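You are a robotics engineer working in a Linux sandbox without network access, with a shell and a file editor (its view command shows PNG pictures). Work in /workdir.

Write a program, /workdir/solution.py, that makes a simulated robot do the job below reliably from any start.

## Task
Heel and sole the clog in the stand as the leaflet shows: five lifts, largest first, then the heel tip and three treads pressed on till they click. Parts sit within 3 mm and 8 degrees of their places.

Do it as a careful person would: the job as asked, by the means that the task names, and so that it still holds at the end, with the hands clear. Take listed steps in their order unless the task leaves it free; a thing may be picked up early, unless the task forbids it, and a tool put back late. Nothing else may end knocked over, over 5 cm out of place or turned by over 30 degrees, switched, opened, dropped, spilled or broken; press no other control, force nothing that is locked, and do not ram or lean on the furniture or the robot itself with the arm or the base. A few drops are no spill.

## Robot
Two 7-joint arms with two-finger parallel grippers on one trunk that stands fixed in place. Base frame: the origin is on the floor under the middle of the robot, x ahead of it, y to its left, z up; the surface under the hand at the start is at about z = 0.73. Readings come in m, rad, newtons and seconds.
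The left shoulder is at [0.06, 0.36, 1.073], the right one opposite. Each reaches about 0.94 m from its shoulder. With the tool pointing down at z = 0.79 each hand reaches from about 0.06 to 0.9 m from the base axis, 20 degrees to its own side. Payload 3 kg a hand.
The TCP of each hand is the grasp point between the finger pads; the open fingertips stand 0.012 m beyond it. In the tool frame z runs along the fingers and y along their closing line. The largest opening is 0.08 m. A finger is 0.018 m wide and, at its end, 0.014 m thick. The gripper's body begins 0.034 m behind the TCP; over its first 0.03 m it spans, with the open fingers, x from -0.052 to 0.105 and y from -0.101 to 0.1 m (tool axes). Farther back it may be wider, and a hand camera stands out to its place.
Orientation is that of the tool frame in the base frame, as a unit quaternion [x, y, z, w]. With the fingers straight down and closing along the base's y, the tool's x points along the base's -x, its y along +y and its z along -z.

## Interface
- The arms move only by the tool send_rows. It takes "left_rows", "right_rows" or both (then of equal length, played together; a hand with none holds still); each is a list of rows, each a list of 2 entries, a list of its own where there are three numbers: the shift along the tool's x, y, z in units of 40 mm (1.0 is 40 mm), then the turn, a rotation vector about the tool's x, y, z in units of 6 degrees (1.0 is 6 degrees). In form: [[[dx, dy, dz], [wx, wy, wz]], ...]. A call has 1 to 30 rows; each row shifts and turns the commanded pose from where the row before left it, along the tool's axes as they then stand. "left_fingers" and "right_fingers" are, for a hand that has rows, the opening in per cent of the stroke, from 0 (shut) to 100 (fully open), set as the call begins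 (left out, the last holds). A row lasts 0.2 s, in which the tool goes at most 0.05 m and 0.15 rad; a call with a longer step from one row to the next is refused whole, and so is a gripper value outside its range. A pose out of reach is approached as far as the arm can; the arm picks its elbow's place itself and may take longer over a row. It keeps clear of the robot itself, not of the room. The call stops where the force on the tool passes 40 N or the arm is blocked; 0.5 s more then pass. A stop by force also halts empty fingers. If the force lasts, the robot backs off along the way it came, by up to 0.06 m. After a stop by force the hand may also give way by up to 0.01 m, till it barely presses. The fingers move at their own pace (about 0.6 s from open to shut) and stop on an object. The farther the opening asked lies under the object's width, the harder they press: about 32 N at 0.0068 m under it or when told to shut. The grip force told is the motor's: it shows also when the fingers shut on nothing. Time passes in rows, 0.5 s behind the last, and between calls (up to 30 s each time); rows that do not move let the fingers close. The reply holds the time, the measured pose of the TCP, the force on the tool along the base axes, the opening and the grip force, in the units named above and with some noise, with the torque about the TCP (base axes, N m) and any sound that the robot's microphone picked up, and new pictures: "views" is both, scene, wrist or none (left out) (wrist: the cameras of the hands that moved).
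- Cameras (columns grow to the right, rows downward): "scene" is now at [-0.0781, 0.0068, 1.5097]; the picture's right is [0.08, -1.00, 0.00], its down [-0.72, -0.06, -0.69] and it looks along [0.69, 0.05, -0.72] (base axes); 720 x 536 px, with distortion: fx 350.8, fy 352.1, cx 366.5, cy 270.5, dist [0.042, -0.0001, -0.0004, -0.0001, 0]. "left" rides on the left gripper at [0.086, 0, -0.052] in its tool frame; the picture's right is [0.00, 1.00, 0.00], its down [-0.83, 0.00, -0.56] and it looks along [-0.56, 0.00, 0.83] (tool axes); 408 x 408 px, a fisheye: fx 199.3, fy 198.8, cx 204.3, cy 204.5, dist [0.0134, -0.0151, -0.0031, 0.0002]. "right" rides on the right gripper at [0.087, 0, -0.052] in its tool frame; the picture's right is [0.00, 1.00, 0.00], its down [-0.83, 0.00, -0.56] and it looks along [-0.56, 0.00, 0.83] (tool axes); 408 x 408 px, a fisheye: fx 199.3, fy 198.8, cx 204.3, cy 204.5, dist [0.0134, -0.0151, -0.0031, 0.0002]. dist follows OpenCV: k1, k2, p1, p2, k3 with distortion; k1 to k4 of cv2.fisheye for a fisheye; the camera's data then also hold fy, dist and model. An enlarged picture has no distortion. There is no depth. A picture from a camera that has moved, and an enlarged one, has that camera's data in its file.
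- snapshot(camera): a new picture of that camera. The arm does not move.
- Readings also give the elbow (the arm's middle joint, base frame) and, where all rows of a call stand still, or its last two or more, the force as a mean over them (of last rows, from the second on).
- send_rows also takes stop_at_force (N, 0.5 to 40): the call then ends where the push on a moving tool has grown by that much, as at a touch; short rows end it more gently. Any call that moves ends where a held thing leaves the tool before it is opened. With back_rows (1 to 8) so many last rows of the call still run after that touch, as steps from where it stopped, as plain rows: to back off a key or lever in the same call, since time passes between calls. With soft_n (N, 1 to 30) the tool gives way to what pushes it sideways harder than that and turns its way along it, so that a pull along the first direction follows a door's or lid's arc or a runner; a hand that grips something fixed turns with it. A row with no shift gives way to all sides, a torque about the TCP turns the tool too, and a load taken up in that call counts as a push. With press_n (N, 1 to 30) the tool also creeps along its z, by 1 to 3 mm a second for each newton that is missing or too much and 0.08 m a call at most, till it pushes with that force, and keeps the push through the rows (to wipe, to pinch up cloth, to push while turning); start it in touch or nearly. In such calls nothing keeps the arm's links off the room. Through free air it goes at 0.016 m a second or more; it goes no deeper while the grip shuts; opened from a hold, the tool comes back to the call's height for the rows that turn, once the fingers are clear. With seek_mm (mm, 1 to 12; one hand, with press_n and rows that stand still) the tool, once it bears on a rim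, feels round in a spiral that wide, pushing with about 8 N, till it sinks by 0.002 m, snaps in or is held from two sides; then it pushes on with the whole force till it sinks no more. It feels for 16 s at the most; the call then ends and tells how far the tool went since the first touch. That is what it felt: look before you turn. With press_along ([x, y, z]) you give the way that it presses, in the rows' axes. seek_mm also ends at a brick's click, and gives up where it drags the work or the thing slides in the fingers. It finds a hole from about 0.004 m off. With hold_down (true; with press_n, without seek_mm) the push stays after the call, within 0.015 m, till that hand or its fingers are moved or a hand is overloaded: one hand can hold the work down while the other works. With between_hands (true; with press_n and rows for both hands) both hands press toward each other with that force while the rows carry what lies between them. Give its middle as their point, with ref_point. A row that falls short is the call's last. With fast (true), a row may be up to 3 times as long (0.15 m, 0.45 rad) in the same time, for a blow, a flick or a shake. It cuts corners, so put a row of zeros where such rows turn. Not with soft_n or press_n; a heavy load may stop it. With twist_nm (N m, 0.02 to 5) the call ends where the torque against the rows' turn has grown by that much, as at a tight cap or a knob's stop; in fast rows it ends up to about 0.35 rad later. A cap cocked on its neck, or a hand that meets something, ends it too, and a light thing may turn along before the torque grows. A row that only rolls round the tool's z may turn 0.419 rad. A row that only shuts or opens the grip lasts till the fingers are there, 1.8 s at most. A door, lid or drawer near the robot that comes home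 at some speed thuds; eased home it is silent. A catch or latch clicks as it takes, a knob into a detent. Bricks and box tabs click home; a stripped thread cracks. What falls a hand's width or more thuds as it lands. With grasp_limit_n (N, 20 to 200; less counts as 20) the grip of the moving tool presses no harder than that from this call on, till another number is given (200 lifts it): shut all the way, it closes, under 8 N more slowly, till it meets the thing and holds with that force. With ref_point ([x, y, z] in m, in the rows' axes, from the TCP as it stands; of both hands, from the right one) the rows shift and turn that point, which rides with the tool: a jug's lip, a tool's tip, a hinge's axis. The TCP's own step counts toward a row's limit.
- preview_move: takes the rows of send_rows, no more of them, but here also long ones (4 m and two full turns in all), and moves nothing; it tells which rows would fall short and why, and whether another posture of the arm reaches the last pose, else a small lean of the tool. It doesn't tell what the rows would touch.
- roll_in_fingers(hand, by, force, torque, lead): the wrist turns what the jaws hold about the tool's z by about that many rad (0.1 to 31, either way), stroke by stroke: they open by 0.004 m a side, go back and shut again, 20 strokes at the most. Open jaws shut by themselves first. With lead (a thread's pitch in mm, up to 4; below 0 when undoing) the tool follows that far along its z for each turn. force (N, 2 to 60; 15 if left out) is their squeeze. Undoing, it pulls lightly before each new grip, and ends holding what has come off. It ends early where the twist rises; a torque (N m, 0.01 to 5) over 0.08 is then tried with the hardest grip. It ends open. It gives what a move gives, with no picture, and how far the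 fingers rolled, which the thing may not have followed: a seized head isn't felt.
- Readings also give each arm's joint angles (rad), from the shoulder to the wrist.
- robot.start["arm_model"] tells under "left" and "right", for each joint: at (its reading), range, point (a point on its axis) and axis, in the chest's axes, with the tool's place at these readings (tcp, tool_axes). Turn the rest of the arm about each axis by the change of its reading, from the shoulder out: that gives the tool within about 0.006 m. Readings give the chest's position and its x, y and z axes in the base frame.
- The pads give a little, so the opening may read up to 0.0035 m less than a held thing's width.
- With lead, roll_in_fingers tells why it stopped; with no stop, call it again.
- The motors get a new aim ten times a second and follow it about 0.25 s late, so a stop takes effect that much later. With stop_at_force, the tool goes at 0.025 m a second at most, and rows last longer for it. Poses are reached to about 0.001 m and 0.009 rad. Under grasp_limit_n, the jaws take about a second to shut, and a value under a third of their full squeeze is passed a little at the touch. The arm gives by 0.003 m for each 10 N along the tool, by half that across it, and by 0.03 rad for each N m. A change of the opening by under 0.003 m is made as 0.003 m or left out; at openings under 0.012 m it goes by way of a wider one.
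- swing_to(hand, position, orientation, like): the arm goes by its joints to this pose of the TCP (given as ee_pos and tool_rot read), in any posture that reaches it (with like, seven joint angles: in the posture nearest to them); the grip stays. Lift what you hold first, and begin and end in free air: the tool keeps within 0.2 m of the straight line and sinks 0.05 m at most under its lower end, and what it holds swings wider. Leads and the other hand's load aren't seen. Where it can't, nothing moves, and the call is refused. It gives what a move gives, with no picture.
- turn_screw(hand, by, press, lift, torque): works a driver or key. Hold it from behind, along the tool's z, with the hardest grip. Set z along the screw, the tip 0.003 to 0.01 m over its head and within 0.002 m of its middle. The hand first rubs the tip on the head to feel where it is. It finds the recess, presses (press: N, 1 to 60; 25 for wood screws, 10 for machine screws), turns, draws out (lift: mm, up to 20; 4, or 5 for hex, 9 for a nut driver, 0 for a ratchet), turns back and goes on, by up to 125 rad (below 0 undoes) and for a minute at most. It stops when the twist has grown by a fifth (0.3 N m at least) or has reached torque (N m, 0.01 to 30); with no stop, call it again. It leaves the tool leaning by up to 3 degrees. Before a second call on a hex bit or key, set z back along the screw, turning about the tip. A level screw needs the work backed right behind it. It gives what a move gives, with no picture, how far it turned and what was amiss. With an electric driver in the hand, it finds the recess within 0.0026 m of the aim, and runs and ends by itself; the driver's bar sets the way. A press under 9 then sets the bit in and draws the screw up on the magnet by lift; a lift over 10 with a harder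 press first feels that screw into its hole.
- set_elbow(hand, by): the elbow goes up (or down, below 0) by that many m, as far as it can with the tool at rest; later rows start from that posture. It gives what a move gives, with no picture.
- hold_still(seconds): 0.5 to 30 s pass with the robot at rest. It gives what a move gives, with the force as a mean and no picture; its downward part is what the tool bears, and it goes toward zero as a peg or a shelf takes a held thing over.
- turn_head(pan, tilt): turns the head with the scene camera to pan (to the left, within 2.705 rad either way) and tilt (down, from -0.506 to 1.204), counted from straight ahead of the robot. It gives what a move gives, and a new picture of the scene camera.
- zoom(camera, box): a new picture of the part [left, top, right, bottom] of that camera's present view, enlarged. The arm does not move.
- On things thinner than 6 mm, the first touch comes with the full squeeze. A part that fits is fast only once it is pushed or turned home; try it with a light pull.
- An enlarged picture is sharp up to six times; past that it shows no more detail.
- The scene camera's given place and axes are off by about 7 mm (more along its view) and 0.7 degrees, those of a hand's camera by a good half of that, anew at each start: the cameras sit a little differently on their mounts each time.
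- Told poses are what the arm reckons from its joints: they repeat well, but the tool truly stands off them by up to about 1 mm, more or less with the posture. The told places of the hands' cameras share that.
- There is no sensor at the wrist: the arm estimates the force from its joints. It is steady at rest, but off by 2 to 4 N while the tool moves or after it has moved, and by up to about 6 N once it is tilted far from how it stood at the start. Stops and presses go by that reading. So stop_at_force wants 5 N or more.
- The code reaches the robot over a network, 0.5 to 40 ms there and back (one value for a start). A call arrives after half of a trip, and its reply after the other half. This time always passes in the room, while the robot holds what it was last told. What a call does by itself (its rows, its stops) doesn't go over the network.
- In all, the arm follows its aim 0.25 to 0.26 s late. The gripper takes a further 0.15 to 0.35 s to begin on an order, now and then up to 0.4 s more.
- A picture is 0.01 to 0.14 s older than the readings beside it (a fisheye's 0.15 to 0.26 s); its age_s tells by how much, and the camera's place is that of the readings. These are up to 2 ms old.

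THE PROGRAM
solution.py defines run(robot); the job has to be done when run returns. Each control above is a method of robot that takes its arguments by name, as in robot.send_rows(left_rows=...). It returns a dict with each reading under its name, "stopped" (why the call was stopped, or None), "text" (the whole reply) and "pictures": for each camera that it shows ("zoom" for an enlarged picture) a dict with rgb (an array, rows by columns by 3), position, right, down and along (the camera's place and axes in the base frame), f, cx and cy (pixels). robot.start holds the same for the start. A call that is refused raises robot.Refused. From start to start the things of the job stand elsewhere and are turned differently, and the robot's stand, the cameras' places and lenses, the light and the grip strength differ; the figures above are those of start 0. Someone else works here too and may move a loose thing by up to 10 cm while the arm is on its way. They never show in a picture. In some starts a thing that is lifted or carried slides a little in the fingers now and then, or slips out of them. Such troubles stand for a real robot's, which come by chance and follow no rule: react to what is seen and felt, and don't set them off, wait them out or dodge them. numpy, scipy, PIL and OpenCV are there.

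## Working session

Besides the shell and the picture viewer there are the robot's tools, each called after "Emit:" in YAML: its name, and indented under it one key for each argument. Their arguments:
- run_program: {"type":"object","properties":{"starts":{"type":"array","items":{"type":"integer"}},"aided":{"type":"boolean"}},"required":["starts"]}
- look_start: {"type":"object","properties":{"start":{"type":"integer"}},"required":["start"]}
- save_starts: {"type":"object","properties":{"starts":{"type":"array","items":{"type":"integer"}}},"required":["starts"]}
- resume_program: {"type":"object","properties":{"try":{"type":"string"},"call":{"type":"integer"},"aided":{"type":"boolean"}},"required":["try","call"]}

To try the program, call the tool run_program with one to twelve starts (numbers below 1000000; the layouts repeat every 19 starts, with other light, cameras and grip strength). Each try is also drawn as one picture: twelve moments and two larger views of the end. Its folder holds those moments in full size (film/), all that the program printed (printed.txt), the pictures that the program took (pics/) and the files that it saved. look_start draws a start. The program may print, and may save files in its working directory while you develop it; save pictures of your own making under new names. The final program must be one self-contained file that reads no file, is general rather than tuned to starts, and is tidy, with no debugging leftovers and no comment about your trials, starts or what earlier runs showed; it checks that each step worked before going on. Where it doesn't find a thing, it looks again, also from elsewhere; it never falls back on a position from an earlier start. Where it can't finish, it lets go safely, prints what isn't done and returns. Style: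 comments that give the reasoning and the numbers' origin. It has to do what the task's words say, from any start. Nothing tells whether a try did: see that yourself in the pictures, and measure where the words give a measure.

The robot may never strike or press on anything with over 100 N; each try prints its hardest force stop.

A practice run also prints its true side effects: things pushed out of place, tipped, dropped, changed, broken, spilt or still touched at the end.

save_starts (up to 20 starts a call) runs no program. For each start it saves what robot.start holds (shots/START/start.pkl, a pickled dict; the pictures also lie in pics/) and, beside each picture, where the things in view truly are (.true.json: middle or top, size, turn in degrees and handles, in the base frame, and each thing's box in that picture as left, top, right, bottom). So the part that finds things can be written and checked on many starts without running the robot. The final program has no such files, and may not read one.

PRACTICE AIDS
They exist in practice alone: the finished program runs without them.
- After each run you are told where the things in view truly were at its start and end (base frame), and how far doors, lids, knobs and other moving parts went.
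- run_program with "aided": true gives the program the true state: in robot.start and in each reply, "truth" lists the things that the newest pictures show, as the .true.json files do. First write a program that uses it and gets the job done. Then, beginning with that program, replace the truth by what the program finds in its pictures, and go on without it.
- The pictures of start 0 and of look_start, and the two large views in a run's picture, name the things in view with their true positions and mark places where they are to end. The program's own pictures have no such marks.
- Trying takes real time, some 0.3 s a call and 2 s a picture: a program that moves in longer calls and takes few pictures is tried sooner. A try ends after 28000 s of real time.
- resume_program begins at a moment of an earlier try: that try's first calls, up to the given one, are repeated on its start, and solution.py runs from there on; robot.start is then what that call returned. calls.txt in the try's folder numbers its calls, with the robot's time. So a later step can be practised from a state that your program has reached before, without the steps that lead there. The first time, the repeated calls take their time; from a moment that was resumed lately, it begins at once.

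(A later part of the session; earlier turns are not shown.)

```bash
cd /workdir; cat src/f_job.py
```

```text
# ---------------------------------------------------------------------------------------------
# The job
# ---------------------------------------------------------------------------------------------

TRAVEL_Z = TABLE_Z + 160            # a carried part then clears the finished heel by 40 mm
TIP_GAP = 2.5                       # the fingertips stay this far above a part's underside
RELEASE = 8.0                       # the fingers open by this much to let go
EMPTY = 25.0                        # jaws that shut to less hold no part: squeezed, a tread is 27 mm
MEETING = (400, 0, TABLE_Z + 300)   # where the two hands meet, clear of clogs and leaflet
APPROACH = 22.0                     # from this far off, the fingers close in on a part
OBLIQUE, DETOUR = 15, 30            # costs of a grip that isn't square, and of having to grip anew


def raised(matrix, by):
    return pose(z=by) @ matrix


def short_of(where, stance, by):
    """A tool pose on the straight way to a stance on a part's face or edge."""
    if is_steep(stance):
        return where @ stance @ pose(z=-by)
    return where @ pose(z=-by * np.sign(stance[2, 2])) @ stance


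def upside_down(grip):
    return grip[2, 2] > 0


def holds(steep):
    """How the pads can lie on a part's rim, seen from a tool that points at its underside.

    Each is (cost, half the length of rim that they bear on, the tool's pose)."""
    if steep:
        for lean, aside in itertools.product((60, 75, 90, 105, -60, -75, -90, -105), (0, -4, 4)):
            yield abs(aside), 9.0, pose(z=aside - THICK / 2, about_y=lean) @ pose(z=-3)
        return
    for lean in (0, 10, -10, 20, -20, 30, 40, 50):
        # Only the lowest 4 mm of a pad bear well on a part; when it leans, that is one of its corners.
        pad = apply(pose(about_y=lean), filled((-9, 9), (0, 0), (0, FINGER_TIP), (0.5, 1, 0.5)))
        lowest = pad[:, 2].max()
        bearing = pad[pad[:, 2] > lowest - 4, 0]
        middle = (bearing.min() + bearing.max()) / 2
        yield 0.6 * abs(lean), np.ptp(bearing) / 2, pose(-middle, 0, -lowest - TIP_GAP, about_y=lean)


@functools.cache
def grips(part, steep=False):
    """Ways to take a part: (cost, whether square, the tool's pose in its frame, width between the jaws).

    Only square grips will do to mount it. Where there is no room for one, any grip that friction
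    holds will do to bring it into the open."""
    ways = [(2 * index, hand_down(x, 0, 0, yaw)) for index, (x, yaw) in enumerate(part.grips)]
    ways += [(OBLIQUE + abs(aside), hand_down(*part.centroid, yaw) @ pose(x=aside))
             for yaw in range(0, 360, 5) for aside in (0, -5, 5, -10, 10)]
    result = []
    for (extra, half, hold), (cost, frame) in itertools.product(holds(steep), ways):
        rim, outward = apply(inverse(frame), part.rim), part.outward @ frame[:3, :3]
        between = np.flatnonzero(abs(rim[:, 0]) < half)
        touched = between[[rim[between, 1].argmin(), rim[between, 1].argmax()]]
        # Where the edge of a pad bears on a slanting side, it tends to squeeze the part out.
        slant = np.max(np.degrees(np.arcsin(abs(outward[touched, 0]))) * (abs(rim[touched, 0]) > half - 1.6))
        # Contacts that do not face each other turn it.
        (x, y, _), (other_x, other_y, _) = rim[touched]
        skew = np.degrees(np.arctan(abs((x - other_x) / (y - other_y))))
        if slant < 22:
            square = cost < OBLIQUE
            result.append((cost + extra + (slant + skew / 4) * (not square), square,
                           frame @ pose(y=(y + other_y) / 2) @ hold, np.ptp(rim[abs(rim[:, 0]) < 11, 1])))
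    return result


def is_square(part, grip):
    return not upside_down(grip) and any(
        abs(wrap(yaw_of(grip) - yaw)) < 6 and np.hypot(grip[0, 3] - x, grip[1, 3]) < 8 for x, yaw in part.grips)


def beside(tool):
    """The pose from which the camera sees, past the held part, the posts that it is to go on."""
    return at_height(pose(*-45 * unit(tool[:3, 0] * [1, 1, 0])) @ tool, TRAVEL_Z)


class Cobbler:
    """Works through the job with one arm at a time."""

    def __init__(self, robot):
        self.robot = robot
        self.arms = [Arm(robot, "left"), Arm(robot, "right")]
        self.arm = self.arms[0]                 # the one at work; the other is parked
        self.bench = Bench()
        self.grip = None                        # the tool's pose in the frame of the part it holds
        self.surveyed = False
        self.disturbed = None                   # where something went wrong, till it is looked at
        self.tried = []                         # tool poses in which the present part was gone for

    # -- getting about -------------------------------------------------------------------------

    def go(self, *poses):
        if not self.arm.move(*poses):
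            raise Trouble(self.arm.reading["stopped"])

    def rise(self):
        if self.arm.aim[2, 3] < TRAVEL_Z - 2:
            self.go(at_height(self.arm.aim, TRAVEL_Z))

    def travel(self, goal):
        self.rise()
        # Where the upper arm passes upright, joints 1 and 3 can wind up against each other till
        # one is at its limit. In that same posture they unwind with the tool nearly at rest.
        arm = self.arm
        if abs(arm.joints[2]) > 1.3:
            upright = at_height(arm.aim, TRAVEL_Z + 30)
            upright[:2, 3] = arm.shoulder[:2] + 455 * unit((arm.aim[:3, 3] - arm.shoulder)[:2])
            self.cross(upright)
            first, _, third, elbow, _, wrist, last = arm.joints
            arm.swing(upright, [first + third, 0.0, 0.0, elbow, 0.0, wrist, last])
            DBG('unwound','',(round(third,2),np.round(arm.joints,2)))
        self.cross(goal)

    def cross(self, goal):
        """Cross over to a pose. The hand draws back to turn if it lacks the room or the reach."""
        arm, relief = self.arm, self.bench.clog is not None and self.bench.relief()
        for back in (pose(x=-distance) for distance in (0, 80, 160)):
            route = [back @ arm.aim] + arm.turning_path(back @ arm.aim, back @ goal) + [goal]
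            if not relief or all(relief.clash(tool, STROKE) == 0 and arm.stretch(tool) < 712 for tool in route[1:-2]):
                break
        self.go(*route)

    def park(self):
        """Draw the hand back in front of its shoulder, out of the other's way and of the head's view."""
        self.travel(hand_down(380, 480 * self.arm.outward, TABLE_Z + 270, 180))

    def use(self, arm):
        if arm is not self.arm:
            self.park()
            self.arm = arm

    def overlook(self, place, z=TRAVEL_Z, heading=None):
        """Bring a hand camera as nearly over a place as can be. False if none gets there."""
        relief, blockers, options = self.bench.relief(), self.bench.blockers(), []
        ring = circle(place + THICK * UP, 25, np.arange(0, 360, 30))[0]
        for arm, yaw, back, lean in itertools.product(self.arms, range(0, 360, 30), (80, 40, 0), (0, 20)):
            tool = hand_down(*place[:2], z, yaw) @ pose(x=-back, about_y=lean)
            turn = arm.twist(tool) - arm.twist(arm.aim) if heading is None else 5 * wrap(yaw - heading)
            cost = abs(turn) / 10 - back / 2 + lean + arm.stretch(tool) / 8 + 15 * (arm is not self.arm)
            if arm.reaches(tool) and arm.stretch(tool) < 712:
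                veiled = heading is None and hidden((tool @ arm.mount)[:3, 3], ring, blockers).mean()
                options.append((cost + 150 * veiled, arm, tool))
        for _, arm, tool in sorted(options, key=lambda option: option[0]):
            if relief.clash(tool, STROKE, roomy=True) == 0:
                self.use(arm)
                self.travel(tool)
                return True
        return False

    # -- looking -------------------------------------------------------------------------------

    def find_mat(self):
        for pan, tilt in ((0.0, 0.8), (0.5, 0.8), (-0.5, 0.8), (0.0, 0.5), (0.0, 1.1)):
            mat, score = find_mat(View(self.robot.turn_head(pan=pan, tilt=tilt)["pictures"]["scene"]))
            if score > 0.35:                    # a rectangle that is not the mat gets about 0.25
                return mat
        raise Trouble("the mat is not to be seen")

    def tour(self, arm, shift):
        """Views of an arm's half of the mat: an overview, two from the front, two from behind the clog."""
        self.use(arm)
        views = []
        for x, y, z, yaw in ((-60, 60, 1040, 180), (-150, 130, 950, 180), (-150, 360, 950, 180),
                             (-10, 360, 950, 0), (-10, 110, 950, 0)):
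            tool = self.bench.mat @ hand_down(x + shift, arm.outward * (y + shift), z - self.bench.mat[2, 3], yaw)
            while arm.stretch(tool) > 695:
                tool = pose(*5 * unit((arm.shoulder - tool[:3, 3]) * [1, 1, 0])) @ tool
            if arm.reaches(tool):
                self.travel(tool)
                views.append(arm.look())
        find_pads(arm, views)
        return views

    def survey(self, shift):
        """Calibrate both hand cameras and find everything afresh. Returns the views."""
        bench = self.bench
        if bench.mat is None:
            bench.mat = self.find_mat()
        right, left = (self.tour(arm, shift) for arm in self.arms[::-1])
        if not (bench.find_clog(self.arms[0], left) or bench.find_clog(self.arms[1], right)):
            bench.mat = bench.clog = None
            return []
        for arm, views in ((self.arms[1], right), (self.arms[0], left)):
            bench.clog, _ = calibrate(arm, views, bench.clog, bench.stacked())
        bench.chart(left[:1] + right[:1], left + right)
        self.surveyed = True
        return left + right

    def all_round(self, place, z):
        """Bring a hand camera to four sides of a place, with a pause at each."""
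        for heading in (180, 270, 0, 90):
            if self.overlook(place + 80 * pose(yaw=heading)[:3, 0], z, heading):
                yield

    def look_round(self, place):
        """Look at the bench round a place. Returns the views."""
        views = []
        for _ in self.all_round(place, TRAVEL_Z + 60):
            views.append(self.arm.look())
            self.bench.note_bare(views[-1])
        self.bench.find_parts(views, place, 190)
        return views

    def searches(self, part):
        """Search ever more widely for a part, with a pause after each search."""
        bench = self.bench
        place, self.disturbed = self.disturbed, None
        if self.surveyed and place is None and part in bench.loose:
            place = bench.loose[part][:3, 3]
            yield
        if self.surveyed and place is not None:
            yield from self.search_in(self.look_round(place), part, place, 190)
        for shift in (0, 40, -40):
            if views := self.survey(shift):
                yield from self.search_in(views, part, bench.mat[:3, 3], np.inf)

    def search_in(self, views, part, centre, radius):
        """Parts that lie flat are already noted; the rarer ways to lie take longer to find."""
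        yield
        for find in (self.bench.find_fallen, self.bench.find_on_edge):
            find(part, views, centre, radius)
            yield

    def inspect(self, near):
        """See from close by what lies at a place. Returns how well each part fits it."""
        bench, fits, views = self.bench, {}, []
        window = apply(near, box((-38, 38), (-38, 38), (THICK / 2,)))
        if is_steep(near):
            views = [self.arm.look_at(window, 5) for _ in self.all_round(near[:3, 3], TRAVEL_Z)]
        elif self.overlook(near[:3, 3]):
            views = [self.arm.look_at(window, 0)]
        if views:
            fits = bench.identify(views, near, 12)
            found = max(fits, key=lambda candidate: fits[candidate][1]); DBG('inspect',self.wanted.name,{p.name:round(f[1],2) for p,f in fits.items() if f[1]>.25},fits[found][0],views[-1],found)
        bench.forget(near)
        if any(score > SEEN for _, score in fits.values()):
            bench.confirm(fits)
        return fits

    def locate(self, part):
        """The pose of a loose part, as just seen from close by."""
        bench = self.bench
        self.wanted = part; DBG('locate',part.name,'')
        for _ in self.searches(part):
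            for _ in range(8):
                if part in bench.loose:
                    fits = self.inspect(bench.loose[part])
                    if part in fits and bench.loose.get(part) is fits[part][0]:
                        return bench.loose[part]
        raise NotFound("it is not to be seen")

    def find_posts(self, part):
        """Measure anew where the clog is, as this arm sees it in this posture, round a part's posts."""
        bench, arm = self.bench, self.arm
        window = box(part.seat[0, 3] + np.array([-32, 32]), (-36, 36), (part.seat[2, 3], PIN_TOP))
        view = arm.look_at(apply(bench.clog, window), 0)
        blockers = bench.stacked() + [(part.solid, view.tool @ inverse(self.grip), 2.0)]
        clog, score = max((fit(CLOG, bench.clog, [view], (2, 2, 0.4, 0.1, 0.1, 0.5), blockers, reaches)
                           for reaches in ((3.0, 2.0, 1.2, 0.8), (8.0, 5.0, 3.0, 2.0, 1.2, 0.8))), key=score_of)
        DBG('posts',part.name,(difference(bench.clog,clog).round(2),round(score,2)),clog,view,CLOG)
        self.surveyed = score > 0.5
        if self.surveyed:
            bench.clog = clog
        return self.surveyed

    def measure_grip(self, part, widely=True):
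        """See how the part really sits in the fingers. False if that is not clear."""
        arm = self.arm
        view = arm.look_at(apply(arm.tool @ inverse(self.grip), part.solid.corners), 9)
        if arm.opening < EMPTY:
            raise Trouble("it is not in the fingers")
        grip, score = fit_held(part, view, self.grip, widely)
        DBG('grip',part.name,(difference(inverse(self.grip),inverse(grip)).round(2),round(score,2),round(arm.opening,1)),view.tool@inverse(grip),view,part)
        if score > SEEN:
            self.grip = grip
        return score > SEEN

    # -- picking up and setting down -----------------------------------------------------------

    def seating(self, arm, part, grip, width, relief):
        """The tool's pose for letting go of a part on the clog; None if this grip won't do."""
        tool = self.bench.clog @ part.seat @ grip
        if tilt_of(tool) > 14 or not is_square(part, grip) or not (arm.reaches(tool) and arm.reaches(beside(tool))):
            return None
        # The palm meets the pins before the first lifts are down. They slide the rest of the way.
        rise = relief.clash(tool, width + RELEASE)
        return raised(tool, rise) if rise <= (PIN_TOP - THICK - part.seat[2, 3] if part.is_lift else 2.5) else None

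    def plans(self, part, where):
        """The grasps that have room, best first: (cost, arm, grip, opening, shift along the jaws).

        With the jaws wider, the hand can stand to one side; they then draw the part to their middle."""
        relief = self.bench.relief(without=part)
        side = TURN_OVER if where[2, 2] < 0 else np.eye(4)
        ways = [(cost + DETOUR * (not square), square, side @ grip, width)
                for cost, square, grip, width in grips(part, is_steep(where))]
        if is_steep(where):                     # then the hand has to come from above, not at its face
            ways = [(cost + tilt_of(where @ grip), square, grip, width)
                    for cost, square, grip, width in ways if (where @ grip)[2, 2] < -0.8]
        untried = sorted(((cost + abs(aside) / 2 + 12 * (not roomy), *way, aside, roomy) for cost, *way in ways
                          for aside in (0, -8, 8, -16, 16) for roomy in (True, False)), key=lambda way: way[0])
        found = []
        for cost, square, grip, width, aside, roomy in untried:
            # The cost of a way can only grow when it is tried, so no later one beats these.
            found.sort(key=lambda plan: plan[0])
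            while found and found[0][0] <= cost:
                yield found.pop(0)
            stance, opening = grip @ pose(y=aside), width + 2 * abs(aside) + (11 if roomy else 7)
            tool = where @ stance
            if opening > STROKE or not (arms := [arm for arm in self.arms if relief.admits(arm, tool)]):
                continue
            # About half the part's thickness must stay between the pads.
            if (rise := relief.clash(tool, opening, roomy, width)) > 3.0 \
                    or relief.clash(short_of(where, stance, APPROACH), opening) > 0:
                continue
            grip = inverse(where) @ raised(where @ grip, rise)
            cost += 3 * rise + 25 * sum(np.all(np.less(apart(tool, earlier), (12, 25))) for earlier in self.tried)
            for arm in arms:
                detour = square and not upside_down(grip) and self.seating(arm, part, grip, width, relief) is None
                found.append((cost + DETOUR * detour + 3 * (arm is not self.arm)
                              + max(0, arm.stretch(tool) - 670) / 4, arm, grip, opening, aside))
        yield from sorted(found, key=lambda plan: plan[0])

    def seize(self, arm, part, where, stance):
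        """Close in on a part and shut the fingers on it. Returns the tool's pose in its frame."""
        if not arm.feel(short_of(where, stance, APPROACH), 5.0):
            raise Trouble("the hand met something on its way")
        # A last look, for someone may have moved it meanwhile.
        view = arm.look_at(apply(where, part.solid.corners))
        seen, score = fit(part, where, [view], (3, 3, 1, 1.5, 1.5, 5), self.bench.blockers())
        DBG('last',part.name,(difference(where,seen).round(2),round(score,2)),seen,view,part)
        if score < 0.5 or apart(where, seen)[0] > 5:
            raise Trouble("it has moved")
        level = pose(*(seen - where)[:3, 3]) @ where @ pose(yaw=difference(where, seen)[5])
        if not (arm.feel(short_of(level, stance, 14), 4.0) and arm.feel(level @ stance, 2.0)) \
                and apart(level @ stance, arm.tool)[0] > 3:
            raise Trouble("the fingers met something beside it")
        arm.grip(0)
        if arm.opening < EMPTY:
            raise Trouble("the fingers shut on nothing")
        return inverse(seen) @ arm.tool

    def pick(self, part):
        where = self.locate(part)
        for _, arm, grip, opening, aside in itertools.islice(self.plans(part, where), 10):
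            stance = grip @ pose(y=aside)
            self.use(arm)
            arm.grip(opening)
            self.travel(at_height(short_of(where, stance, APPROACH), TRAVEL_Z))
            if arm.previews_well(where @ stance):
                break
        else:
            raise Trouble("there is no room for the hand round it")
        DBG('plan',part.name,(arm.side,'cost',round(_),'yaw',round(yaw_of(grip)),'tilt',round(tilt_of(grip)),round(opening),aside,grip[:3,3].round(1)))
        self.tried.append(where @ stance)
        self.grip = self.seize(arm, part, where, stance) @ pose(y=-aside)
        self.bench.forget(where)
        self.go(raised(arm.aim, 20))
        self.rise()
        self.measure_grip(part)

    def turn_over(self, part):
        """Pass a part that lay upside down to the other hand, which takes it by its top."""
        giver, (taker,) = self.arm, (arm for arm in self.arms if arm is not self.arm)
        self.park()
        homes = [(arm, arm.aim, arm.joints) for arm in (giver, taker)]
        # The two pairs of fingers close across each other, and the cameras stand either side of upright.
        _, _, stance, width = min((way for way in grips(part) if abs(way[2][:3, 1] @ self.grip[:3, 1]) < 0.4),
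                                  key=lambda way: way[0])
        x, y = stance[:2, 0] + self.grip[:2, 0]
        where = pose(*MEETING, about_x=-90 * taker.outward) @ pose(yaw=-90 * taker.outward - np.degrees(np.arctan2(y, x)))
        try:
            taker.grip(width + 14)
            if not (giver.swing(where @ self.grip, giver.joints) and taker.swing(short_of(where, stance, 70), taker.joints)):
                raise Trouble("the hands do not get together")
            self.measure_grip(part)
            grip = self.seize(taker, part, giver.tool @ inverse(self.grip), stance)
            giver.grip(giver.opening + RELEASE + 2)
            self.arm, self.grip = taker, grip
        finally:
            if self.arm is giver:
                taker.grip(width + 14)
            for arm, home, joints in sorted(homes, key=lambda entry: entry[0] is self.arm):
                if tilt_of(arm.aim) > 10 and not (arm.move(arm.aim @ pose(z=-50)) and arm.swing(home, joints)):
                    arm.swing(home, joints)
        self.measure_grip(part)

    def let_go(self):
        self.arm.grip(self.arm.opening + RELEASE + 2)
        self.grip = None
        self.rise()

    def set_down(self, part):
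        """Lay the held part flat in an open place, if possible so that it can be taken with a square grip."""
        arm, relief, grip = self.arm, self.bench.relief(), self.grip
        if is_steep(grip):
            # The hand cannot lie level. It leans by 40 degrees, and the part topples the rest of the way.
            across, _, along = grip[2, :3] * np.sign(grip[2, 0])
            grip = grip @ pose(about_y=40 - np.degrees(np.arctan2(across, -along)))
        heading = yaw_of(arm.tool @ inverse(grip))
        side = TURN_OVER if upside_down(grip) else np.eye(4)
        dip = -apply(side @ grip @ inverse(self.grip), part.solid.corners)[:, 2].min()
        places = self.bench.free_places(arm.tool[:3, 3])
        for limit, place, turn in itertools.product((DETOUR, np.inf), places, (0, 45, -45, 90, -90)):
            where = pose(*place, yaw=heading + turn) @ side
            tool = raised(where @ grip, dip)
            if relief.admits(arm, tool) and (rise := relief.clash(tool, arm.opening + RELEASE)) < 15 \
                    and next(self.plans(part, where), [np.inf])[0] < limit:
                break
        else:
            raise Trouble("there is no free place to lay it")
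        DBG('setdown',part.name,(place,turn,rise))
        self.travel(at_height(tool, TRAVEL_Z))
        if arm.feel(raised(tool, rise + 12), 5.0):
            arm.feel(raised(tool, rise), 1.5)
        if arm.opening < EMPTY:
            raise Trouble("it is not in the fingers")
        self.bench.confirm({part: (where, 1.0)})
        self.let_go()

    # -- mounting ------------------------------------------------------------------------------

    def mount(self, part, seek):
        """Put the held part on its posts and let go. False if its grip does not allow that."""
        arm, bench, relief = self.arm, self.bench, self.bench.relief()
        over = (PIN_TOP if part in HEEL_PARTS else STUD_TOP) - part.seat[2, 3]

        def lifted(by):
            return raised(bench.clog @ part.seat @ self.grip, by)

        def goal():
            return self.seating(arm, part, self.grip, arm.opening, relief)

        def on_top():
            # The posts' tapered ends go 3.5 mm or more into a socket before they bind.
            return arm.tool[2, 3] > lifted(over - 2.2)[2, 3] and not arm.clicked

        if goal() is None:
            return False
        arm.clicked = False
        self.travel(beside(lifted(0)))
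        if not (self.measure_grip(part) and self.find_posts(part)) or goal() is None:
            return False
        self.go(at_height(lifted(0), TRAVEL_Z), lifted(over + 8))
        if not self.measure_grip(part, widely=False):
            raise Trouble("it has shifted in the fingers")
        if (end := goal()) is None:
            return False
        self.go(lifted(over + 2.5))
        arm.settle(lifted(over + 2.5))
        arm.feel(lifted(over - 6), 1.2)
        DBG('touch',part.name,(difference(lifted(0),arm.tool).round(2),over,arm.clicked))
        if on_top() and seek:
            arm.press(10, seek_mm=5)
            DBG('seek',part.name,(difference(lifted(0),arm.tool).round(2),arm.reading['text'][:300]))
        if on_top():
            raise Trouble("it sits on top of its posts")
        if part.is_lift:
            arm.feel(at_height(arm.aim, end[2, 3] + 0.5), 3.0)
        else:
            arm.press_till_click()
        DBG('down',part.name,(difference(lifted(0),arm.tool).round(2),arm.clicked,arm.reading[arm.side+'_ft_force']))
        if arm.opening < EMPTY:
            raise Trouble("it is not in the fingers")
        self.let_go()
        return True

    def seen_on_seat(self, part):
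        """How far the part is off its place on the clog (six numbers); None if it is not there."""
        seat = self.bench.clog @ part.seat
        view = self.arm.look_at(apply(seat, part.solid.corners), 12)
        fits = [fit(part, raised(seat, z), [view], (1, 1, 2, 2, 2, 3), reaches=reaches)
                for z in (0, 3, 6, 10, 15) for reaches in ((1.2, 0.8, 0.8), (3.0, 2.0, 1.2, 0.8))]
        where, score = max(fits, key=lambda result: result[1] - 0.01 * apart(seat, result[0])[0])
        DBG('seat',part.name,(difference(seat,where).round(2),round(score,2)),where,view,part)
        off = difference(seat, where)
        return off if score > SEEN and np.linalg.norm(off[:2]) < 3 else None

    def fell_into_place(self, part):
        """Whether a part that has just slipped out has dropped onto its posts."""
        seat = (self.bench.clog @ part.seat)[:3, 3]
        over_it = np.linalg.norm((self.disturbed - seat)[:2]) < 25
        return over_it and self.overlook(seat) and self.seen_on_seat(part) is not None

    def press_home(self, part):
        """Press a part down with the fingertips; on a lift they stand either side of the pins."""
        arm = self.arm
        stances = [self.bench.clog @ part.seat @ hand_down(2 * (part in HEEL_PARTS), 0, THICK + FINGER_TIP, yaw) for yaw in (0, 180)]
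        tool = min(stances, key=lambda stance: abs(arm.twist(stance)))
        arm.grip(14 if part.is_lift else 0)
        self.travel(at_height(tool, TRAVEL_Z))
        if arm.feel(raised(tool, 15), 4.0):
            arm.feel(raised(tool, -1), 1.5)
        if part.is_lift:
            arm.press(10)
        else:
            arm.press_till_click()
        DBG('pressed',part.name,(difference(tool,arm.tool).round(2),arm.clicked))
        self.rise()
        arm.grip(60)

    def secure(self, part):
        """Make sure that a part is home: by its click, or, for a lift, by where it lies."""
        for pressed in (False, True):
            off = self.seen_on_seat(part)
            # The task allows 3 mm and 8 degrees; the picture is good to a third of that.
            lies_well = off is not None and np.linalg.norm(off[:3]) < 2.2 and np.linalg.norm(off[3:]) < 5
            if self.arm.clicked or lies_well and (part.is_lift or pressed):
                return
            if pressed or off is None:
                raise Trouble("it is not on its place")
            self.press_home(part)

    def recover(self):
        """After a mishap: keep what is still held, or else open the hand, and get clear."""
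        arm = self.arm
        if self.grip is not None:
            arm.grip(0)
            if arm.opening < EMPTY:
                self.grip = None
                DBG('LOST','',arm.tool[:3,3].round())
        if self.grip is None:
            self.disturbed = arm.tool[:3, 3]
            arm.grip(max(arm.opening + RELEASE, 40))
        self.rise()

    def deliver(self, part, mishaps):
        """Take the held part to the clog. False if it had to be laid down for a new grip instead."""
        if mishaps < 3 and upside_down(self.grip) and not is_steep(self.grip):
            self.turn_over(part)
        if mishaps < 3 and self.mount(part, seek=mishaps > 0):
            return True
        self.set_down(part)
        return False

    def fit_on(self, part):
        """Fetch a part and put it on, in as many tries as it reasonably takes."""
        self.tried, mishaps, slipped = [], 0, False
        for _ in range(14):
            try:
                placed, slipped = slipped and self.fell_into_place(part), False
                if self.grip is None and not placed:
                    self.pick(part)
                    mishaps = 0
                if placed or self.deliver(part, mishaps):
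                    self.secure(part)
                    self.bench.mounted.append(part)
                    self.disturbed = None
                    return
            except NotFound:
                raise
            except Trouble as trouble:
                print(f"{part.name}: {trouble}; trying again")
                held = self.grip is not None
                self.recover()
                mishaps, slipped = mishaps + 1, held and self.grip is None
        raise Trouble("it could not be put on")

    def work(self):
        for self.arm in self.arms:
            self.park()
        for part in PARTS:
            try:
                self.fit_on(part)
            except Trouble as trouble:
                print(f"{part.name}: {trouble}")
                if self.grip is not None:
                    self.set_down(part)
                break
        self.park()


def run(robot):
    cobbler = Cobbler(robot)
    try:
        cobbler.work()
    except (Trouble, robot.Refused) as trouble:
        print("Stopped:", trouble)
    left = ", ".join(part.name for part in cobbler.bench.unmounted)
    print("Not done: " + left if left else "Done: all nine parts are on the clog.")
```

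```bash
cd /workdir; cat src/e_bench.py src/d_arm.py
```

```text
# ---------------------------------------------------------------------------------------------
# The bench: where the mat, the clog and the parts are, and how high everything stands
# ---------------------------------------------------------------------------------------------

CELL = 2.5
GRID_X, GRID_Y = np.arange(150, 1150, CELL), np.arange(-850, 850, CELL)
GRID = plane_grid(np.eye(4), GRID_X, GRID_Y, TABLE_Z + MAT_THICK / 2)
GRID_SHAPE = (len(GRID_X), len(GRID_Y))

LIKELY, SEEN, SURE = 0.3, 0.6, 0.8      # scores of a fit; the grain of wood or a shadow gets about 0.2
LYING = (10, 10, 1.0, 1, 1, 10)         # how far a part may lie off a guess: x, y, z and three turns
PROPPED = (10, 10, 10, 10, 10, 10)      # one that has fallen on something
LEVEL = (20, 20, 0.05, 0.02, 0.02, 5)   # and the mat


def disc(radius):
    return cv2.getStructuringElement(cv2.MORPH_ELLIPSE, (2 * int(round(radius / CELL)) + 1,) * 2)


def cells_of(points):
    cells = np.round((points - GRID[0])[:, :2] / CELL).astype(int)
    return np.clip(cells, 0, np.subtract(GRID_SHAPE, 1))


def heights_of(solids):
    """The top of the highest of some (solid, pose) over each cell of the grid; 0 where none is."""
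    heights = np.zeros(GRID_SHAPE, np.float32)
    for solid, where in solids:
        cells = cells_of(apply(where, solid.corners))
        window = tuple(slice(low, high + 1) for low, high in zip(cells.min(axis=0), cells.max(axis=0)))
        places = GRID.reshape(*GRID_SHAPE, 3)[window]
        tops = solid.top(where, places.reshape(-1, 3)[:, :2]).reshape(places.shape[:2])
        heights[window] = np.maximum(heights[window], tops)
    return heights


def on_grid(view):
    """A view's colours where it would see the bare bench."""
    return sample(view.lab, view.project(GRID).reshape(*GRID_SHAPE, 2))


@functools.cache
def edge_stands(part):
    """The ways in which a part can stand on its edge, upright or leaning, on the plane z = -15."""
    turns = [pose(yaw=heading) @ pose(about_y=tilt) @ spin @ pose(*-part.middle - THICK / 2 * UP)
             for tilt, end in ((68, 360), (90, 180)) for heading in range(0, end, 20) for spin in spins(0, 360, 20)]
    return [pose(z=-15 - apply(turn, part.solid.corners)[:, 2].min()) @ turn for turn in turns]


def mat_in(patch):
    """The pose of the mat that is most inside a patch of the grid and least around it."""
    inner = tuple((2 * MAT.half[::-1] / CELL).astype(int))
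    outer = tuple(((2 * MAT.half[::-1] + 80) / CELL).astype(int))
    best = (-np.inf, None)
    for yaw in range(-90, 90, 3):
        turn = cv2.getRotationMatrix2D((len(GRID_Y) / 2, len(GRID_X) / 2), -yaw, 1)
        turned = cv2.warpAffine(patch.astype(np.float32), turn, GRID_SHAPE[::-1])
        within, around = (cv2.boxFilter(turned, -1, size, normalize=False, borderType=cv2.BORDER_CONSTANT)
                          for size in (inner, outer))
        _, score, _, cell = cv2.minMaxLoc(3 * within - around)
        if score > best[0]:
            column, row = cv2.invertAffineTransform(turn) @ [*cell, 1]
            best = (score, pose(GRID_X[0] + row * CELL, GRID_Y[0] + column * CELL, TABLE_Z + MAT_THICK, yaw=yaw))
    return best[1]


def find_mat(view):
    """The teal mat in a view: (pose, agreement).

    A colour cast can make green cloth as teal as the mat. So several limits of colour are tried,
    and the mat's edges decide."""
    lab, seen = on_grid(view), view.sees(GRID).reshape(GRID_SHAPE)
    roughs = [mat_in(seen & (lab[..., 1] < red) & (lab[..., 2] < yellow))
              for red, yellow in ((-2, -3), (-2, 2), (-2, 8), (2, 2), (-6, 8))]
    return max((fit(MAT, rough, [view], LEVEL, (), (40, 25, 12, 8), agreement_all_round) for rough in roughs), key=score_of)


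class Relief:
    """How high things stand all over the bench, to keep the hand off them."""

    def __init__(self, heights):
        self.heights = heights
        self.grown = {margin: cv2.dilate(heights, disc(margin)) for margin in (2.5, 5.0, 10.0)}

    def depth(self, points, margin):
        """How far points would have to rise to be clear of all within margin of them."""
        return np.max(self.grown[margin][tuple(cells_of(points).T)] - points[:, 2])

    def clash(self, tool, opening, roomy=False, shut_to=np.inf):
        """How far the hand would have to rise from this pose to be clear, also while it shuts."""
        gaps = [opening, *np.arange(opening, min(shut_to, opening), -20)[1:]]
        finger = np.concatenate([FINGER_POINTS + [0, gap / 2, 0] for gap in gaps])
        return max(0.0, self.depth(apply(tool, np.r_[finger, finger * [1, -1, 1]]), 5.0 if roomy else 2.5) + 1.0,
                   self.depth(apply(tool, HAND_POINTS), 10.0 if roomy else 5.0) + 3.0)

    def admits(self, arm, tool):
        """Whether an arm reaches a pose with its forearm clear."""
        return arm.reaches(tool) and self.depth(arm.forearm(tool), 10.0) < -4


class Bench:
    """All that is known of the bench."""

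    def __init__(self):
        self.mat = self.clog = self.sample = None
        self.mounted = []
        self.spots = []                         # where something lies: {part: (pose, score)} each
        self.bare = np.zeros(GRID_SHAPE, bool)  # cells seen to bear nothing, or only a part
        self.pale = np.zeros(GRID_SHAPE, int)   # views that show a cell pale, less those that show it bare

    @property
    def unmounted(self):
        return [part for part in PARTS if part not in self.mounted]

    @property
    def loose(self):
        """The likeliest way to share the spots among the parts: {part: pose}."""
        parts = self.unmounted
        scores = np.array([[spot.get(part, (None, 0.0))[1] for part in parts] for spot in self.spots])
        pairs = zip(*linear_sum_assignment(scores.reshape(len(self.spots), len(parts)), maximize=True))
        return {parts[column]: self.spots[row][parts[column]][0] for row, column in pairs
                if scores[row, column] > LIKELY}

    def ground(self, points):
        return self.mat[2, 3] - MAT_THICK * (MAT.beyond(self.mat, points) > 0)

    def rest(self, part, where, surface=None, nudge=0.0):
        """How a part lies at this place and heading, on the bare ground or on a map of heights.

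        It rests on the facet, under its weight, of the hull of what is below it. With nudge, its
        weight is taken to act that much nearer to the low side."""
        flat = pose(*where[:2, 3], yaw=yaw_of(where))
        below = apply(flat, np.concatenate([share * part.rim for share in (1.0, 0.8, 0.55, 0.3)]))
        below[:, 2] = self.ground(below) if surface is None else surface[tuple(cells_of(below).T)]
        weight = apply(flat, part.centroid)
        weight[:2] += nudge * unit(np.sum((below - weight)[:, :2] * (below[:, 2:].mean() - below[:, 2:]), axis=0))
        planes = ConvexHull(np.r_[below, [weight]]).equations
        planes = planes[planes[:, 2] > 0.01]
        plane = planes[np.argmin(-(planes @ [*weight[:2], 0, 1]) / planes[:, 2])]
        height = -(plane @ [*where[:2, 3], 0, 1]) / plane[2]
        tilt = np.degrees(np.arccos(min(1.0, plane[2]))) * unit(np.cross(UP, plane[:3]))
        return pose(*where[:2, 3], height, *tilt) @ pose(yaw=yaw_of(where))

    def stacked(self):
        """The mounted parts, as blockers."""
        return [(part.solid, self.clog @ part.seat, 1.0) for part in self.mounted]

    def blockers(self):
        """Both clogs with all that is on them."""
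        return [(solid, self.clog, 1.5) for solid in CLOG.body + CLOG.stand] + self.stacked() \
            + [(solid, self.sample, 1.5) for solid in SAMPLE.body if self.sample is not None]

    def surface(self, without=None):
        """The heights of all known things but one part; 0 between them."""
        fixed = [blocker[:2] for blocker in self.blockers()] + [(solid, self.clog) for solid in CLOG.pins]
        return heights_of(fixed + [(part.solid, where) for part, where in self.loose.items() if part is not without])

    # -- finding things ------------------------------------------------------------------------

    def chart(self, overviews, views):
        """Find the mat's edges, the finished clog, the bare ground and the parts."""
        roughs = [self.mat] + [find_mat(view)[0] for view in overviews]
        self.mat, _ = max((fit(MAT, at_height(rough, self.clog[2, 3]), views, LEVEL, self.blockers(), (25, 12, 6, 3, 2))
                           for rough in roughs), key=score_of)
        self.find_sample(overviews, views)
        self.spots = []
        for view in views:
            self.note_bare(view)
        self.find_parts(views, self.mat[:3, 3], np.inf)

    def guesses(self, shape, views):
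        """Likely poses of a clog on the mat, best first: lying along it, then turned any way."""
        along = [pose(yaw=yaw_of(self.mat) + side + off) for side in (90, -90) for off in range(-9, 10, 3)]
        for turns in (along, spins(0, 360, 3)):
            hits = [search([view], [shape], pose(*tile), 30, turns, 3.0)[0]
                    for tile in plane_grid(self.mat, np.arange(-120, 121, 60), np.arange(-300, 301, 60))
                    for view in views if view.sees(tile[None])[0]]
            yield [where for _, _, where in sorted(hits, key=lambda hit: -hit[0])]

    def find_clog(self, arm, views):
        """Find the clog in the first of an arm's views, and calibrate its camera on all of them."""
        uncalibrated, known = arm.mount, [] if self.clog is None else [self.clog]
        for guesses in itertools.chain([known], self.guesses(CLOG, views[:1])):
            for self.clog in guesses[:5]:
                self.clog, score = calibrate(arm, views, self.clog, self.stacked())
                if score > SEEN:
                    return True
                arm.mount = uncalibrated
        return False

    def find_sample(self, overviews, views):
        """Find the finished clog. If that fails, it remains as ground that was never seen bare."""
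        self.sample = None
        for guesses in self.guesses(SAMPLE, overviews):
            guesses = [guess for guess in guesses if apart(guess, self.clog)[0] > 90][:20]
            fits = [fit(SAMPLE, guess, self.best_views(views, guess[:3, 3] + 50 * UP, 5),
                        (10, 10, 0.3, 0.2, 0.2, 5), self.blockers(), (6, 4, 2.5)) for guess in guesses]
            where, score = max(fits, key=lambda result: result[1])
            if score > 0.55:
                self.sample = where
                return

    def best_views(self, views, place, count):
        """The views that show a place largest, most from above and least hidden."""
        ring = circle(place + 5 * UP, 35, np.arange(0, 360, 30))[0]
        blockers = self.blockers()
        worth = [view.sees(ring, blockers).mean() ** 2 * view.scale(place) * unit(view.eye - place)[2] ** 2
                 for view in views]
        return [views[index] for index in np.argsort(worth)[::-1][:count] if worth[index] > 0.08]

    def likely_poses(self, part, view, near, radius):
        """Where a part may lie in the plane of near. A tread looks much the same either way round."""
        hits = search([view], [part], near, radius, spins(0, 360, 10), 1.5, self.blockers())
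        turned = next(hit for hit in hits if apart(hit[2], hits[0][2])[1] > 150)
        return [where for score, _, where in (hits[0], turned) if score > hits[0][0] - 0.15]

    def match(self, part, views, near, radius):
        """The best fit of a part lying on the ground within radius of a pose: (pose, score)."""
        guesses = []
        # A part that is about to tip over the mat's edge may lie flat or not.
        for where, nudge in itertools.product(self.likely_poses(part, views[0], near, radius), (-4, 4)):
            sight = views[0].eye - where[:3, 3]
            rise = self.rest(part, where, nudge=nudge)[2, 3] - where[2, 3]
            guess = self.rest(part, pose(*sight * rise / sight[2]) @ where, nudge=nudge)
            if all(apart(guess, other)[1] > 2 for other in guesses):
                guesses.append(guess)
        return max((fit_part(part, guess, views, LYING, self.blockers()) for guess in guesses), key=score_of)

    def match_propped(self, part, view, near):
        """The best fit, in a close view, of a part that lies at any slope and either way up."""
        slopes = [tilt * pose(yaw=yaw)[:3, 0] for tilt, step in ((0, 360), (15, 60), (30, 45)) for yaw in range(0, 360, step)]
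        guesses = [where for slope in slopes for where in self.likely_poses(part, view, pose(*near[:3, 3], *slope), 15)]
        guesses.append(near @ TURN_OVER if near[2, 2] < 0 else near)
        fits, blockers = [], self.blockers()
        for side in (np.eye(4),) if part.is_lift else (np.eye(4), TURN_OVER):
            rough = sorted((fit(part, guess @ side, [view], PROPPED, blockers) for guess in guesses), key=score_of)
            for (where, _), reaches in itertools.product(rough[-3:], ((1.2, 0.8, 0.8), (2.5, 1.5, 1.2, 0.8))):
                where, score = fit_part(part, where, [view], PROPPED, blockers, reaches=reaches)
                # Set nearer or farther, the next size of lift looks much the same.
                off = abs(apply(where, THICK / 2 * UP)[2] - apply(near, THICK / 2 * UP)[2])
                fits.append((where, score - 0.05 - 0.015 * max(0.0, off - 4)))
        return max(fits, key=score_of)

    def match_on_edge(self, part, views, frames, reach, count):
        """Fits of a part that stands 15 mm below one of the frames. It takes two views to tell."""
        blockers, hits = self.blockers(), []
        for frame in frames:
            if len(best := self.best_views(views, frame[:3, 3], 4)) > 1:
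                hits += [(score * contrast(part, where, best, blockers), where, best) for score, _, where
                         in search(best, [part], frame, reach, edge_stands(part), 2.0, blockers)[:6]]
        fits = []
        for _, where, best in sorted(hits, key=lambda hit: -hit[0])[:count]:
            where, _ = fit(part, where, best, PROPPED, blockers, (5.0, 3.0, 2.0, 1.2))
            # Views from different postures of the arm agree only to about 1 mm.
            scores = [fit_part(part, where, [view], [0.5] * 6, blockers, (1.2, 0.8))[1] for view in best]
            fits.append((where, np.mean(sorted(scores)[-3:])))
        return fits

    def identify(self, views, near, radius):
        """How well each part fits what lies at a place: {part: (pose, score)}."""
        if is_steep(near):
            frames = [pose(*near[:3, 3] - down * UP) for down in (-3, 2, 7, 12, 17)]
            return {part: max(self.match_on_edge(part, views, frames, radius, 20), key=score_of, default=(near, 0.0))
                    for part in self.unmounted}
        fits = {part: self.match(part, views, near, radius) for part in self.unmounted}
        if views[0].enlarged and max(map(score_of, fits.values())) < SURE:
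            fits = {part: max(fits[part], self.match_propped(part, views[0], near), key=score_of) for part in fits}
< truncated lines 270-298 >
...t, where, 12))

    def find_fallen(self, part, views, centre, radius):
        """Note the spots where a part may lie on top of something: a clog, the stand, another part."""
        ground, surface = self.ground(GRID).reshape(GRID_SHAPE), self.surface(without=part)
        near_things = (cv2.dilate(surface, disc(22)) > 0)[::6, ::6]
        places = GRID.reshape(*GRID_SHAPE, 3)[::6, ::6][near_things]
        frames = [self.rest(part, pose(*place), np.maximum(ground, surface)) for place in places
                  if np.linalg.norm(place[:2] - centre[:2]) < radius]
        views, fits = [view.brightened() for view in views], []
        for guess in self.likely_places([part], views, [frame for frame in frames if tilt_of(frame) < 45], 12, spins(0, 360, 15))[:60]:
            if best := self.best_views(views, guess[:3, 3], 3):
                where, score = fit_part(part, guess, best, PROPPED, self.blockers())
                if apart(guess, where)[0] < 25:
                    fits.append((where, score))
        self.note_fallen(part, fits)

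    def find_on_edge(self, part, views, centre, radius):
        """Note the spots where a part may stand on its edge, on the ground or on something low."""
        heights = np.maximum(self.ground(GRID).reshape(GRID_SHAPE), self.surface(without=part))
        frames = []
        for place in plane_grid(self.mat, np.arange(-200, 201, 40), np.arange(-440, 441, 40)):
            if np.linalg.norm(place[:2] - centre[:2]) < radius:
                around = heights[tuple(cells_of(place + plane_grid(np.eye(4), *[range(-20, 21, 5)] * 2)).T)]
                levels = np.unique(np.round((around - place[2]) / 5) * 5)
                frames += [pose(*place + (level + 15) * UP) for level in levels[levels < 60]]
        fits = self.match_on_edge(part, [view.brightened() for view in views], frames, 20, 60)
        # So little shows of such a part that even poor fits deserve a close look.
        self.note_fallen(part, [(where, LIKELY + score) for where, score in fits if is_steep(where)])

    def note_fallen(self, part, fits):
        """Note the best few fits, but none that is merely the outline of another part."""
        taken = [(where, 14) for other, where in self.loose.items() if other is not part]
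        taken += [(self.clog @ other.seat, 7) for other in self.mounted]
        noted = []
        for where, score in sorted(fits, key=score_of, reverse=True):
            if len(noted) < 4 and all(apart(where, other)[0] > gap for other, gap in taken + noted):
                noted.append((where, 14))
                self.spots.append({part: (where, score)})

    def forget(self, where):
        """Strike out what was thought to lie at this place."""
        self.spots = [spot for spot in self.spots if apart(max(spot.values(), key=score_of)[0], where)[0] > 20]

    def confirm(self, fits):
        """Note what has been seen at a spot from close by. This outweighs every guess from afar."""
        part = max(fits, key=lambda candidate: score_of(fits[candidate]))
        where, best = fits[part]
        self.forget(where)
        # Where two parts fit about as well, the other spots decide.
        self.spots.append({rival: (lying, 2 + score) for rival, (lying, score) in fits.items()
                           if score > max(SEEN, best - 0.06)})
        self.bare |= cv2.dilate(heights_of([(part.solid, where)]), disc(8)) > 0

    # -- what stands in the hand's way ---------------------------------------------------------

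    def note_bare(self, view):
        """Note where a view shows the colour of the mat or the table that belongs there."""
        lab = on_grid(view).reshape(-1, 3)
        hue = lab[:, 1:] / (lab[:, :1] + 16)                # the same in light and shade
        beyond, seen = MAT.beyond(self.mat, GRID), view.sees(GRID)
        seen[seen] = ~hidden(view.eye, GRID[seen], view.blockers + self.blockers())
        in_front = GRID[:, 0] < self.mat[0, 3]
        samples = [hue[seen & (beyond < -5)], hue[seen & in_front & (beyond > 5) & (beyond < 150)]]
        if min(map(len, samples)) < 500:
            return
        mat, table = (np.median(colours, axis=0) for colours in samples)
        odd = np.linalg.norm(hue - np.where(beyond[:, None] < 0, mat, table), axis=1) / np.linalg.norm(mat - table)
        bare = seen & (odd < 0.45)
        # The brown pictures on the leaflet are islands.
        patches = cv2.connectedComponents(bare.reshape(GRID_SHAPE).astype(np.uint8))[1]
        bare = np.isin(patches, np.unique(patches.ravel()[bare & (in_front | (beyond < 12))]))
        self.bare |= bare
        self.pale += (seen & ~in_front & (beyond > 5) & (np.linalg.norm(hue, axis=1) < 0.2)).reshape(GRID_SHAPE)
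        self.pale -= bare

    def leaflet(self):
        """The cells from the foot of the leaflet on: the only pale, wide thing behind the mat."""
        pale = cv2.morphologyEx((self.pale > 0).astype(np.uint8), cv2.MORPH_OPEN, np.ones((2, 40)))
        return np.maximum.accumulate(pale, axis=0) > 0

    def relief(self, without=None):
        unknown = ~self.bare & (cv2.dilate(self.surface(), disc(8)) == 0)
        unknown = cv2.morphologyEx(unknown.astype(np.uint8), cv2.MORPH_OPEN, disc(5)) > 0
        # The leaflet leans back at 63 degrees and is 265 mm high; nothing else reaches 90 mm.
        leaflet = self.leaflet()
        heights = self.ground(GRID).reshape(GRID_SHAPE) + np.where(
            leaflet, np.minimum(2.0 * CELL * leaflet.cumsum(axis=0) + 10, 275), 90 * unknown)
        return Relief(np.maximum(heights, self.surface(without)).astype(np.float32))

    def free_places(self, start):
        """Level places with room for the hand all round, by the length of the way from start to the clog."""
        def room(blocked):
            return CELL * cv2.distanceTransform((~blocked).astype(np.uint8), cv2.DIST_L2, 5)

        raised = self.relief().heights - self.ground(GRID).reshape(GRID_SHAPE)
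        mat_edge = abs(MAT.beyond(self.mat, GRID)).reshape(GRID_SHAPE) < CELL
        free = (room((raised > 1) | mat_edge) > 62) & (room(raised > 30) > 125)
        places = GRID.reshape(*GRID_SHAPE, 3)[::8, ::8][free[::8, ::8]]
        places[:, 2] = self.ground(places)
        return places[np.argsort(sum(np.linalg.norm(places - end, axis=1) for end in (start, self.clog[:3, 3])))]
# ---------------------------------------------------------------------------------------------
# The arms
# ---------------------------------------------------------------------------------------------

ROW_MM, ROW_DEGREES, ROWS_PER_CALL = 40.0, 6.0, 30      # units and limit of send_rows
STILL = [[0.0, 0.0, 0.0], [0.0, 0.0, 0.0]]
LOWER_HALF = unit(box(*[np.linspace(-2.5, 2.5, 11)] * 2, (-1,)))        # of a ball


class Arm:
    """One arm with its hand camera. It keeps track of the pose that it has been commanded to."""

    def __init__(self, robot, side):
        self.robot, self.side = robot, side
        self.outward = 1 if side == "left" else -1
        self.reading = robot.start
        self.lens = robot.start["pictures"][side]
        self.aim = self.tool
        self.clicked = False                    # set when a click is heard while this arm moves
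        self.told_mount = inverse(self.tool) @ camera_pose(self.lens)
        self.mount = self.told_mount
        shoulder = np.add(robot.start["chest position"], robot.start["arm_model"][side]["point"][0])
        self.shoulder = 1000 * shoulder

    @property
    def tool(self):
        matrix = np.eye(4)
        matrix[:3, :3] = Rotation.from_quat(self.reading[self.side + "_tool_rot"]).as_matrix()
        matrix[:3, 3] = 1000 * np.array(self.reading[self.side + "_ee_pos"])
        return matrix

    @property
    def opening(self):
        return 1000 * self.reading[self.side + "_grip_width"]

    @property
    def joints(self):
        return list(self.reading[self.side + "_joint angles"])

    def wrist(self, tool):
        """Where the last joint but one is: 207 mm up the tool and 88 mm toward the shoulder."""
        along = tool[:3, 2]
        offset = self.shoulder - (tool[:3, 3] - 207 * along)
        return tool[:3, 3] - 207 * along + 88 * unit(offset - (offset @ along) * along)

    def stretch(self, tool):
        return np.linalg.norm(self.wrist(tool) - self.shoulder)

    def forearm(self, tool):
        """Points on the underside of the forearm, with the elbow up. It bulges on its inner side."""
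        wrist, span = self.wrist(tool), self.stretch(tool)
        # Upper arm and forearm are 327 and 393 mm long; the forearm is cranked by 12 degrees.
        dip = 12 + np.degrees(np.arccos(min(1.0, (span ** 2 + 393 ** 2 - 327 ** 2) / (2 * span * 393))))
        ahead = apply(pose(0, 0, 0, *dip * unit(np.cross(UP, wrist - self.shoulder))), (wrist - self.shoulder) / span)
        aside = self.outward * unit(np.cross(tool[:3, 2], ahead))
        return np.concatenate([wrist - back * ahead + out * aside + radius * LOWER_HALF for back, out, radius in (
            (0, -10, 55), (0, 30, 55), (0, 70, 55), (70, 80, 38), (130, 75, 38), (210, 15, 65), (290, 0, 62))])

    def twist(self, tool):
        """The last joint's angle, counted from the middle of its range of 164 degrees each way."""
        bearing = np.degrees(np.arctan2(*(tool[:3, 3] - self.shoulder)[1::-1]))
        return wrap(self.outward * (yaw_of(tool) - 180 - bearing) + 45)

    def reaches(self, tool):
        # preview_move puts the limit at a stretch of 720 mm.
        return self.stretch(tool) < 718 and abs(self.twist(tool)) < 150

    def rows_through(self, poses, step, turn):
        rows, here = [], self.aim
        for there in poses:
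            shift, spin = np.split(difference(here, there), 2)
            count = int(np.ceil(max(np.linalg.norm(shift) / step, np.linalg.norm(spin) / turn, 1e-6)))
            for done in range(count):
                axes = pose(0, 0, 0, *spin * done / count)[:3, :3]
                rows.append([(shift @ axes / count / ROW_MM).tolist(), (spin / count / ROW_DEGREES).tolist()])
            here = there
        return rows

    def previews_well(self, goal):
        """Whether the robot itself finds a pose in reach."""
        reply = self.robot.preview_move(**{self.side + "_rows": self.rows_through([goal], 1000, 120)})
        return "fall short" not in reply["text"]

    def send(self, rows, opening=None, **options):
        if opening is not None:
            options[self.side + "_fingers"] = float(np.clip(100 * opening / STROKE, 0, 100))
        self.reading = self.robot.send_rows(**{self.side + "_rows": rows}, **options)
        self.clicked |= "snap" in str(self.reading.get("heard"))
        return self.reading

    def move(self, *poses, step=40.0, **options):
        """Go through the poses and come to rest. False if a force or a lost load stopped the arm."""
        for _ in range(3):
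            # Pictures are up to 0.26 s old, and the tool creeps for a second after its last row.
            rows = self.rows_through(poses, step, 7.5) + [STILL] * 4
            for first in range(0, len(rows), ROWS_PER_CALL):
                if self.send(rows[first:first + ROWS_PER_CALL], **options)["stopped"]:
                    self.aim = self.tool
                    return False
            distance, angle = apart(poses[-1], self.tool)
            if distance < 4.0 and angle < 2.0:
                # Friction leaves the tool a little off its aim; leaning the reckoned aim toward
                # the reading keeps it from drifting without copying that noise.
                self.aim = poses[-1] @ pose(*0.25 * difference(poses[-1], self.tool))
                return True
            self.aim, poses = self.tool, poses[-1:]
        raise Trouble(f"the {self.side} arm falls short of its goal")

    def swing(self, goal, like):
        """Go to a pose by the joints, in the posture nearest to like. False if the arm was stopped."""
        try:
            self.reading = self.robot.swing_to(
                hand=self.side, position=(goal[:3, 3] / 1000).tolist(),
                orientation=Rotation.from_matrix(goal[:3, :3]).as_quat().tolist(), like=like)
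        except self.robot.Refused:
            return False
        self.aim = self.tool
        return not self.reading["stopped"]

    def feel(self, goal, step):
        """Move by short rows until something is touched. True if nothing was."""
        # The force reading is off by up to 4 N in motion.
        return self.move(goal, step=step, stop_at_force=8.0)

    def press(self, force, **options):
        """Push straight down for a while."""
        down = -self.tool[2, :3]
        self.send([STILL] * 10, press_n=force, press_along=down.tolist(), **options)
        self.aim = self.tool

    def press_till_click(self):
        # Push fits take up to 30 N.
        for force in (20, 30):
            if not self.clicked:
                self.press(force)

    def settle(self, target):
        """Work off what friction has left between the tool and the target."""
        for _ in range(3):
            error = difference(self.tool, target)
            if np.linalg.norm(error[:3]) < 0.4 and np.linalg.norm(error[3:]) < 0.5:
                break
            self.move(self.aim @ pose(*0.8 * error))

    def grip(self, opening):
        self.send([STILL] * 6, opening)

    def look(self):
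        return View(self.robot.snapshot(camera=self.side)["pictures"][self.side], self)

    def look_at(self, points, margin=8.0):
        """An enlarged view of the points and margin mm round them."""
        camera = self.tool @ self.mount
        pixels = project(self.lens, camera, points)
        size = self.lens["rgb"].shape[0]
        margin *= self.lens["f"] / np.linalg.norm(np.mean(points, axis=0) - camera[:3, 3])
        # Under a sixth of the picture shows no more detail; over two thirds it is too skewed.
        side = int(np.clip(np.ptp(pixels, axis=0).max() + 2 * margin, size / 6, size / 1.5))
        corner = np.clip((pixels.min(axis=0) + pixels.max(axis=0) - side) / 2, 0, size - side)
        left, top = corner.astype(int).tolist()
        reply = self.robot.zoom(camera=self.side, box=[left, top, left + side, top + side])
        return View(reply["pictures"]["zoom"], self)

    def turning_path(self, start, end):
        """Poses from start to end that take the last joint the way round that its range allows."""
        swing = self.outward * (self.twist(end) - self.twist(start))
        swing += wrap(yaw_of(end) - yaw_of(start) - swing)
        rest = difference(pose(yaw=swing) @ start, end)[3:]
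        count = int(max(abs(swing) / 20, apart(start, end)[0] / 80)) + 1
        poses = []
        for share in np.arange(1, count + 1) / count:
            between = pose(yaw=share * swing) @ start @ pose(0, 0, 0, *share * rest)
            between[:3, 3] = (1 - share) * start[:3, 3] + share * end[:3, 3]
            poses.append(between)
        return poses
```

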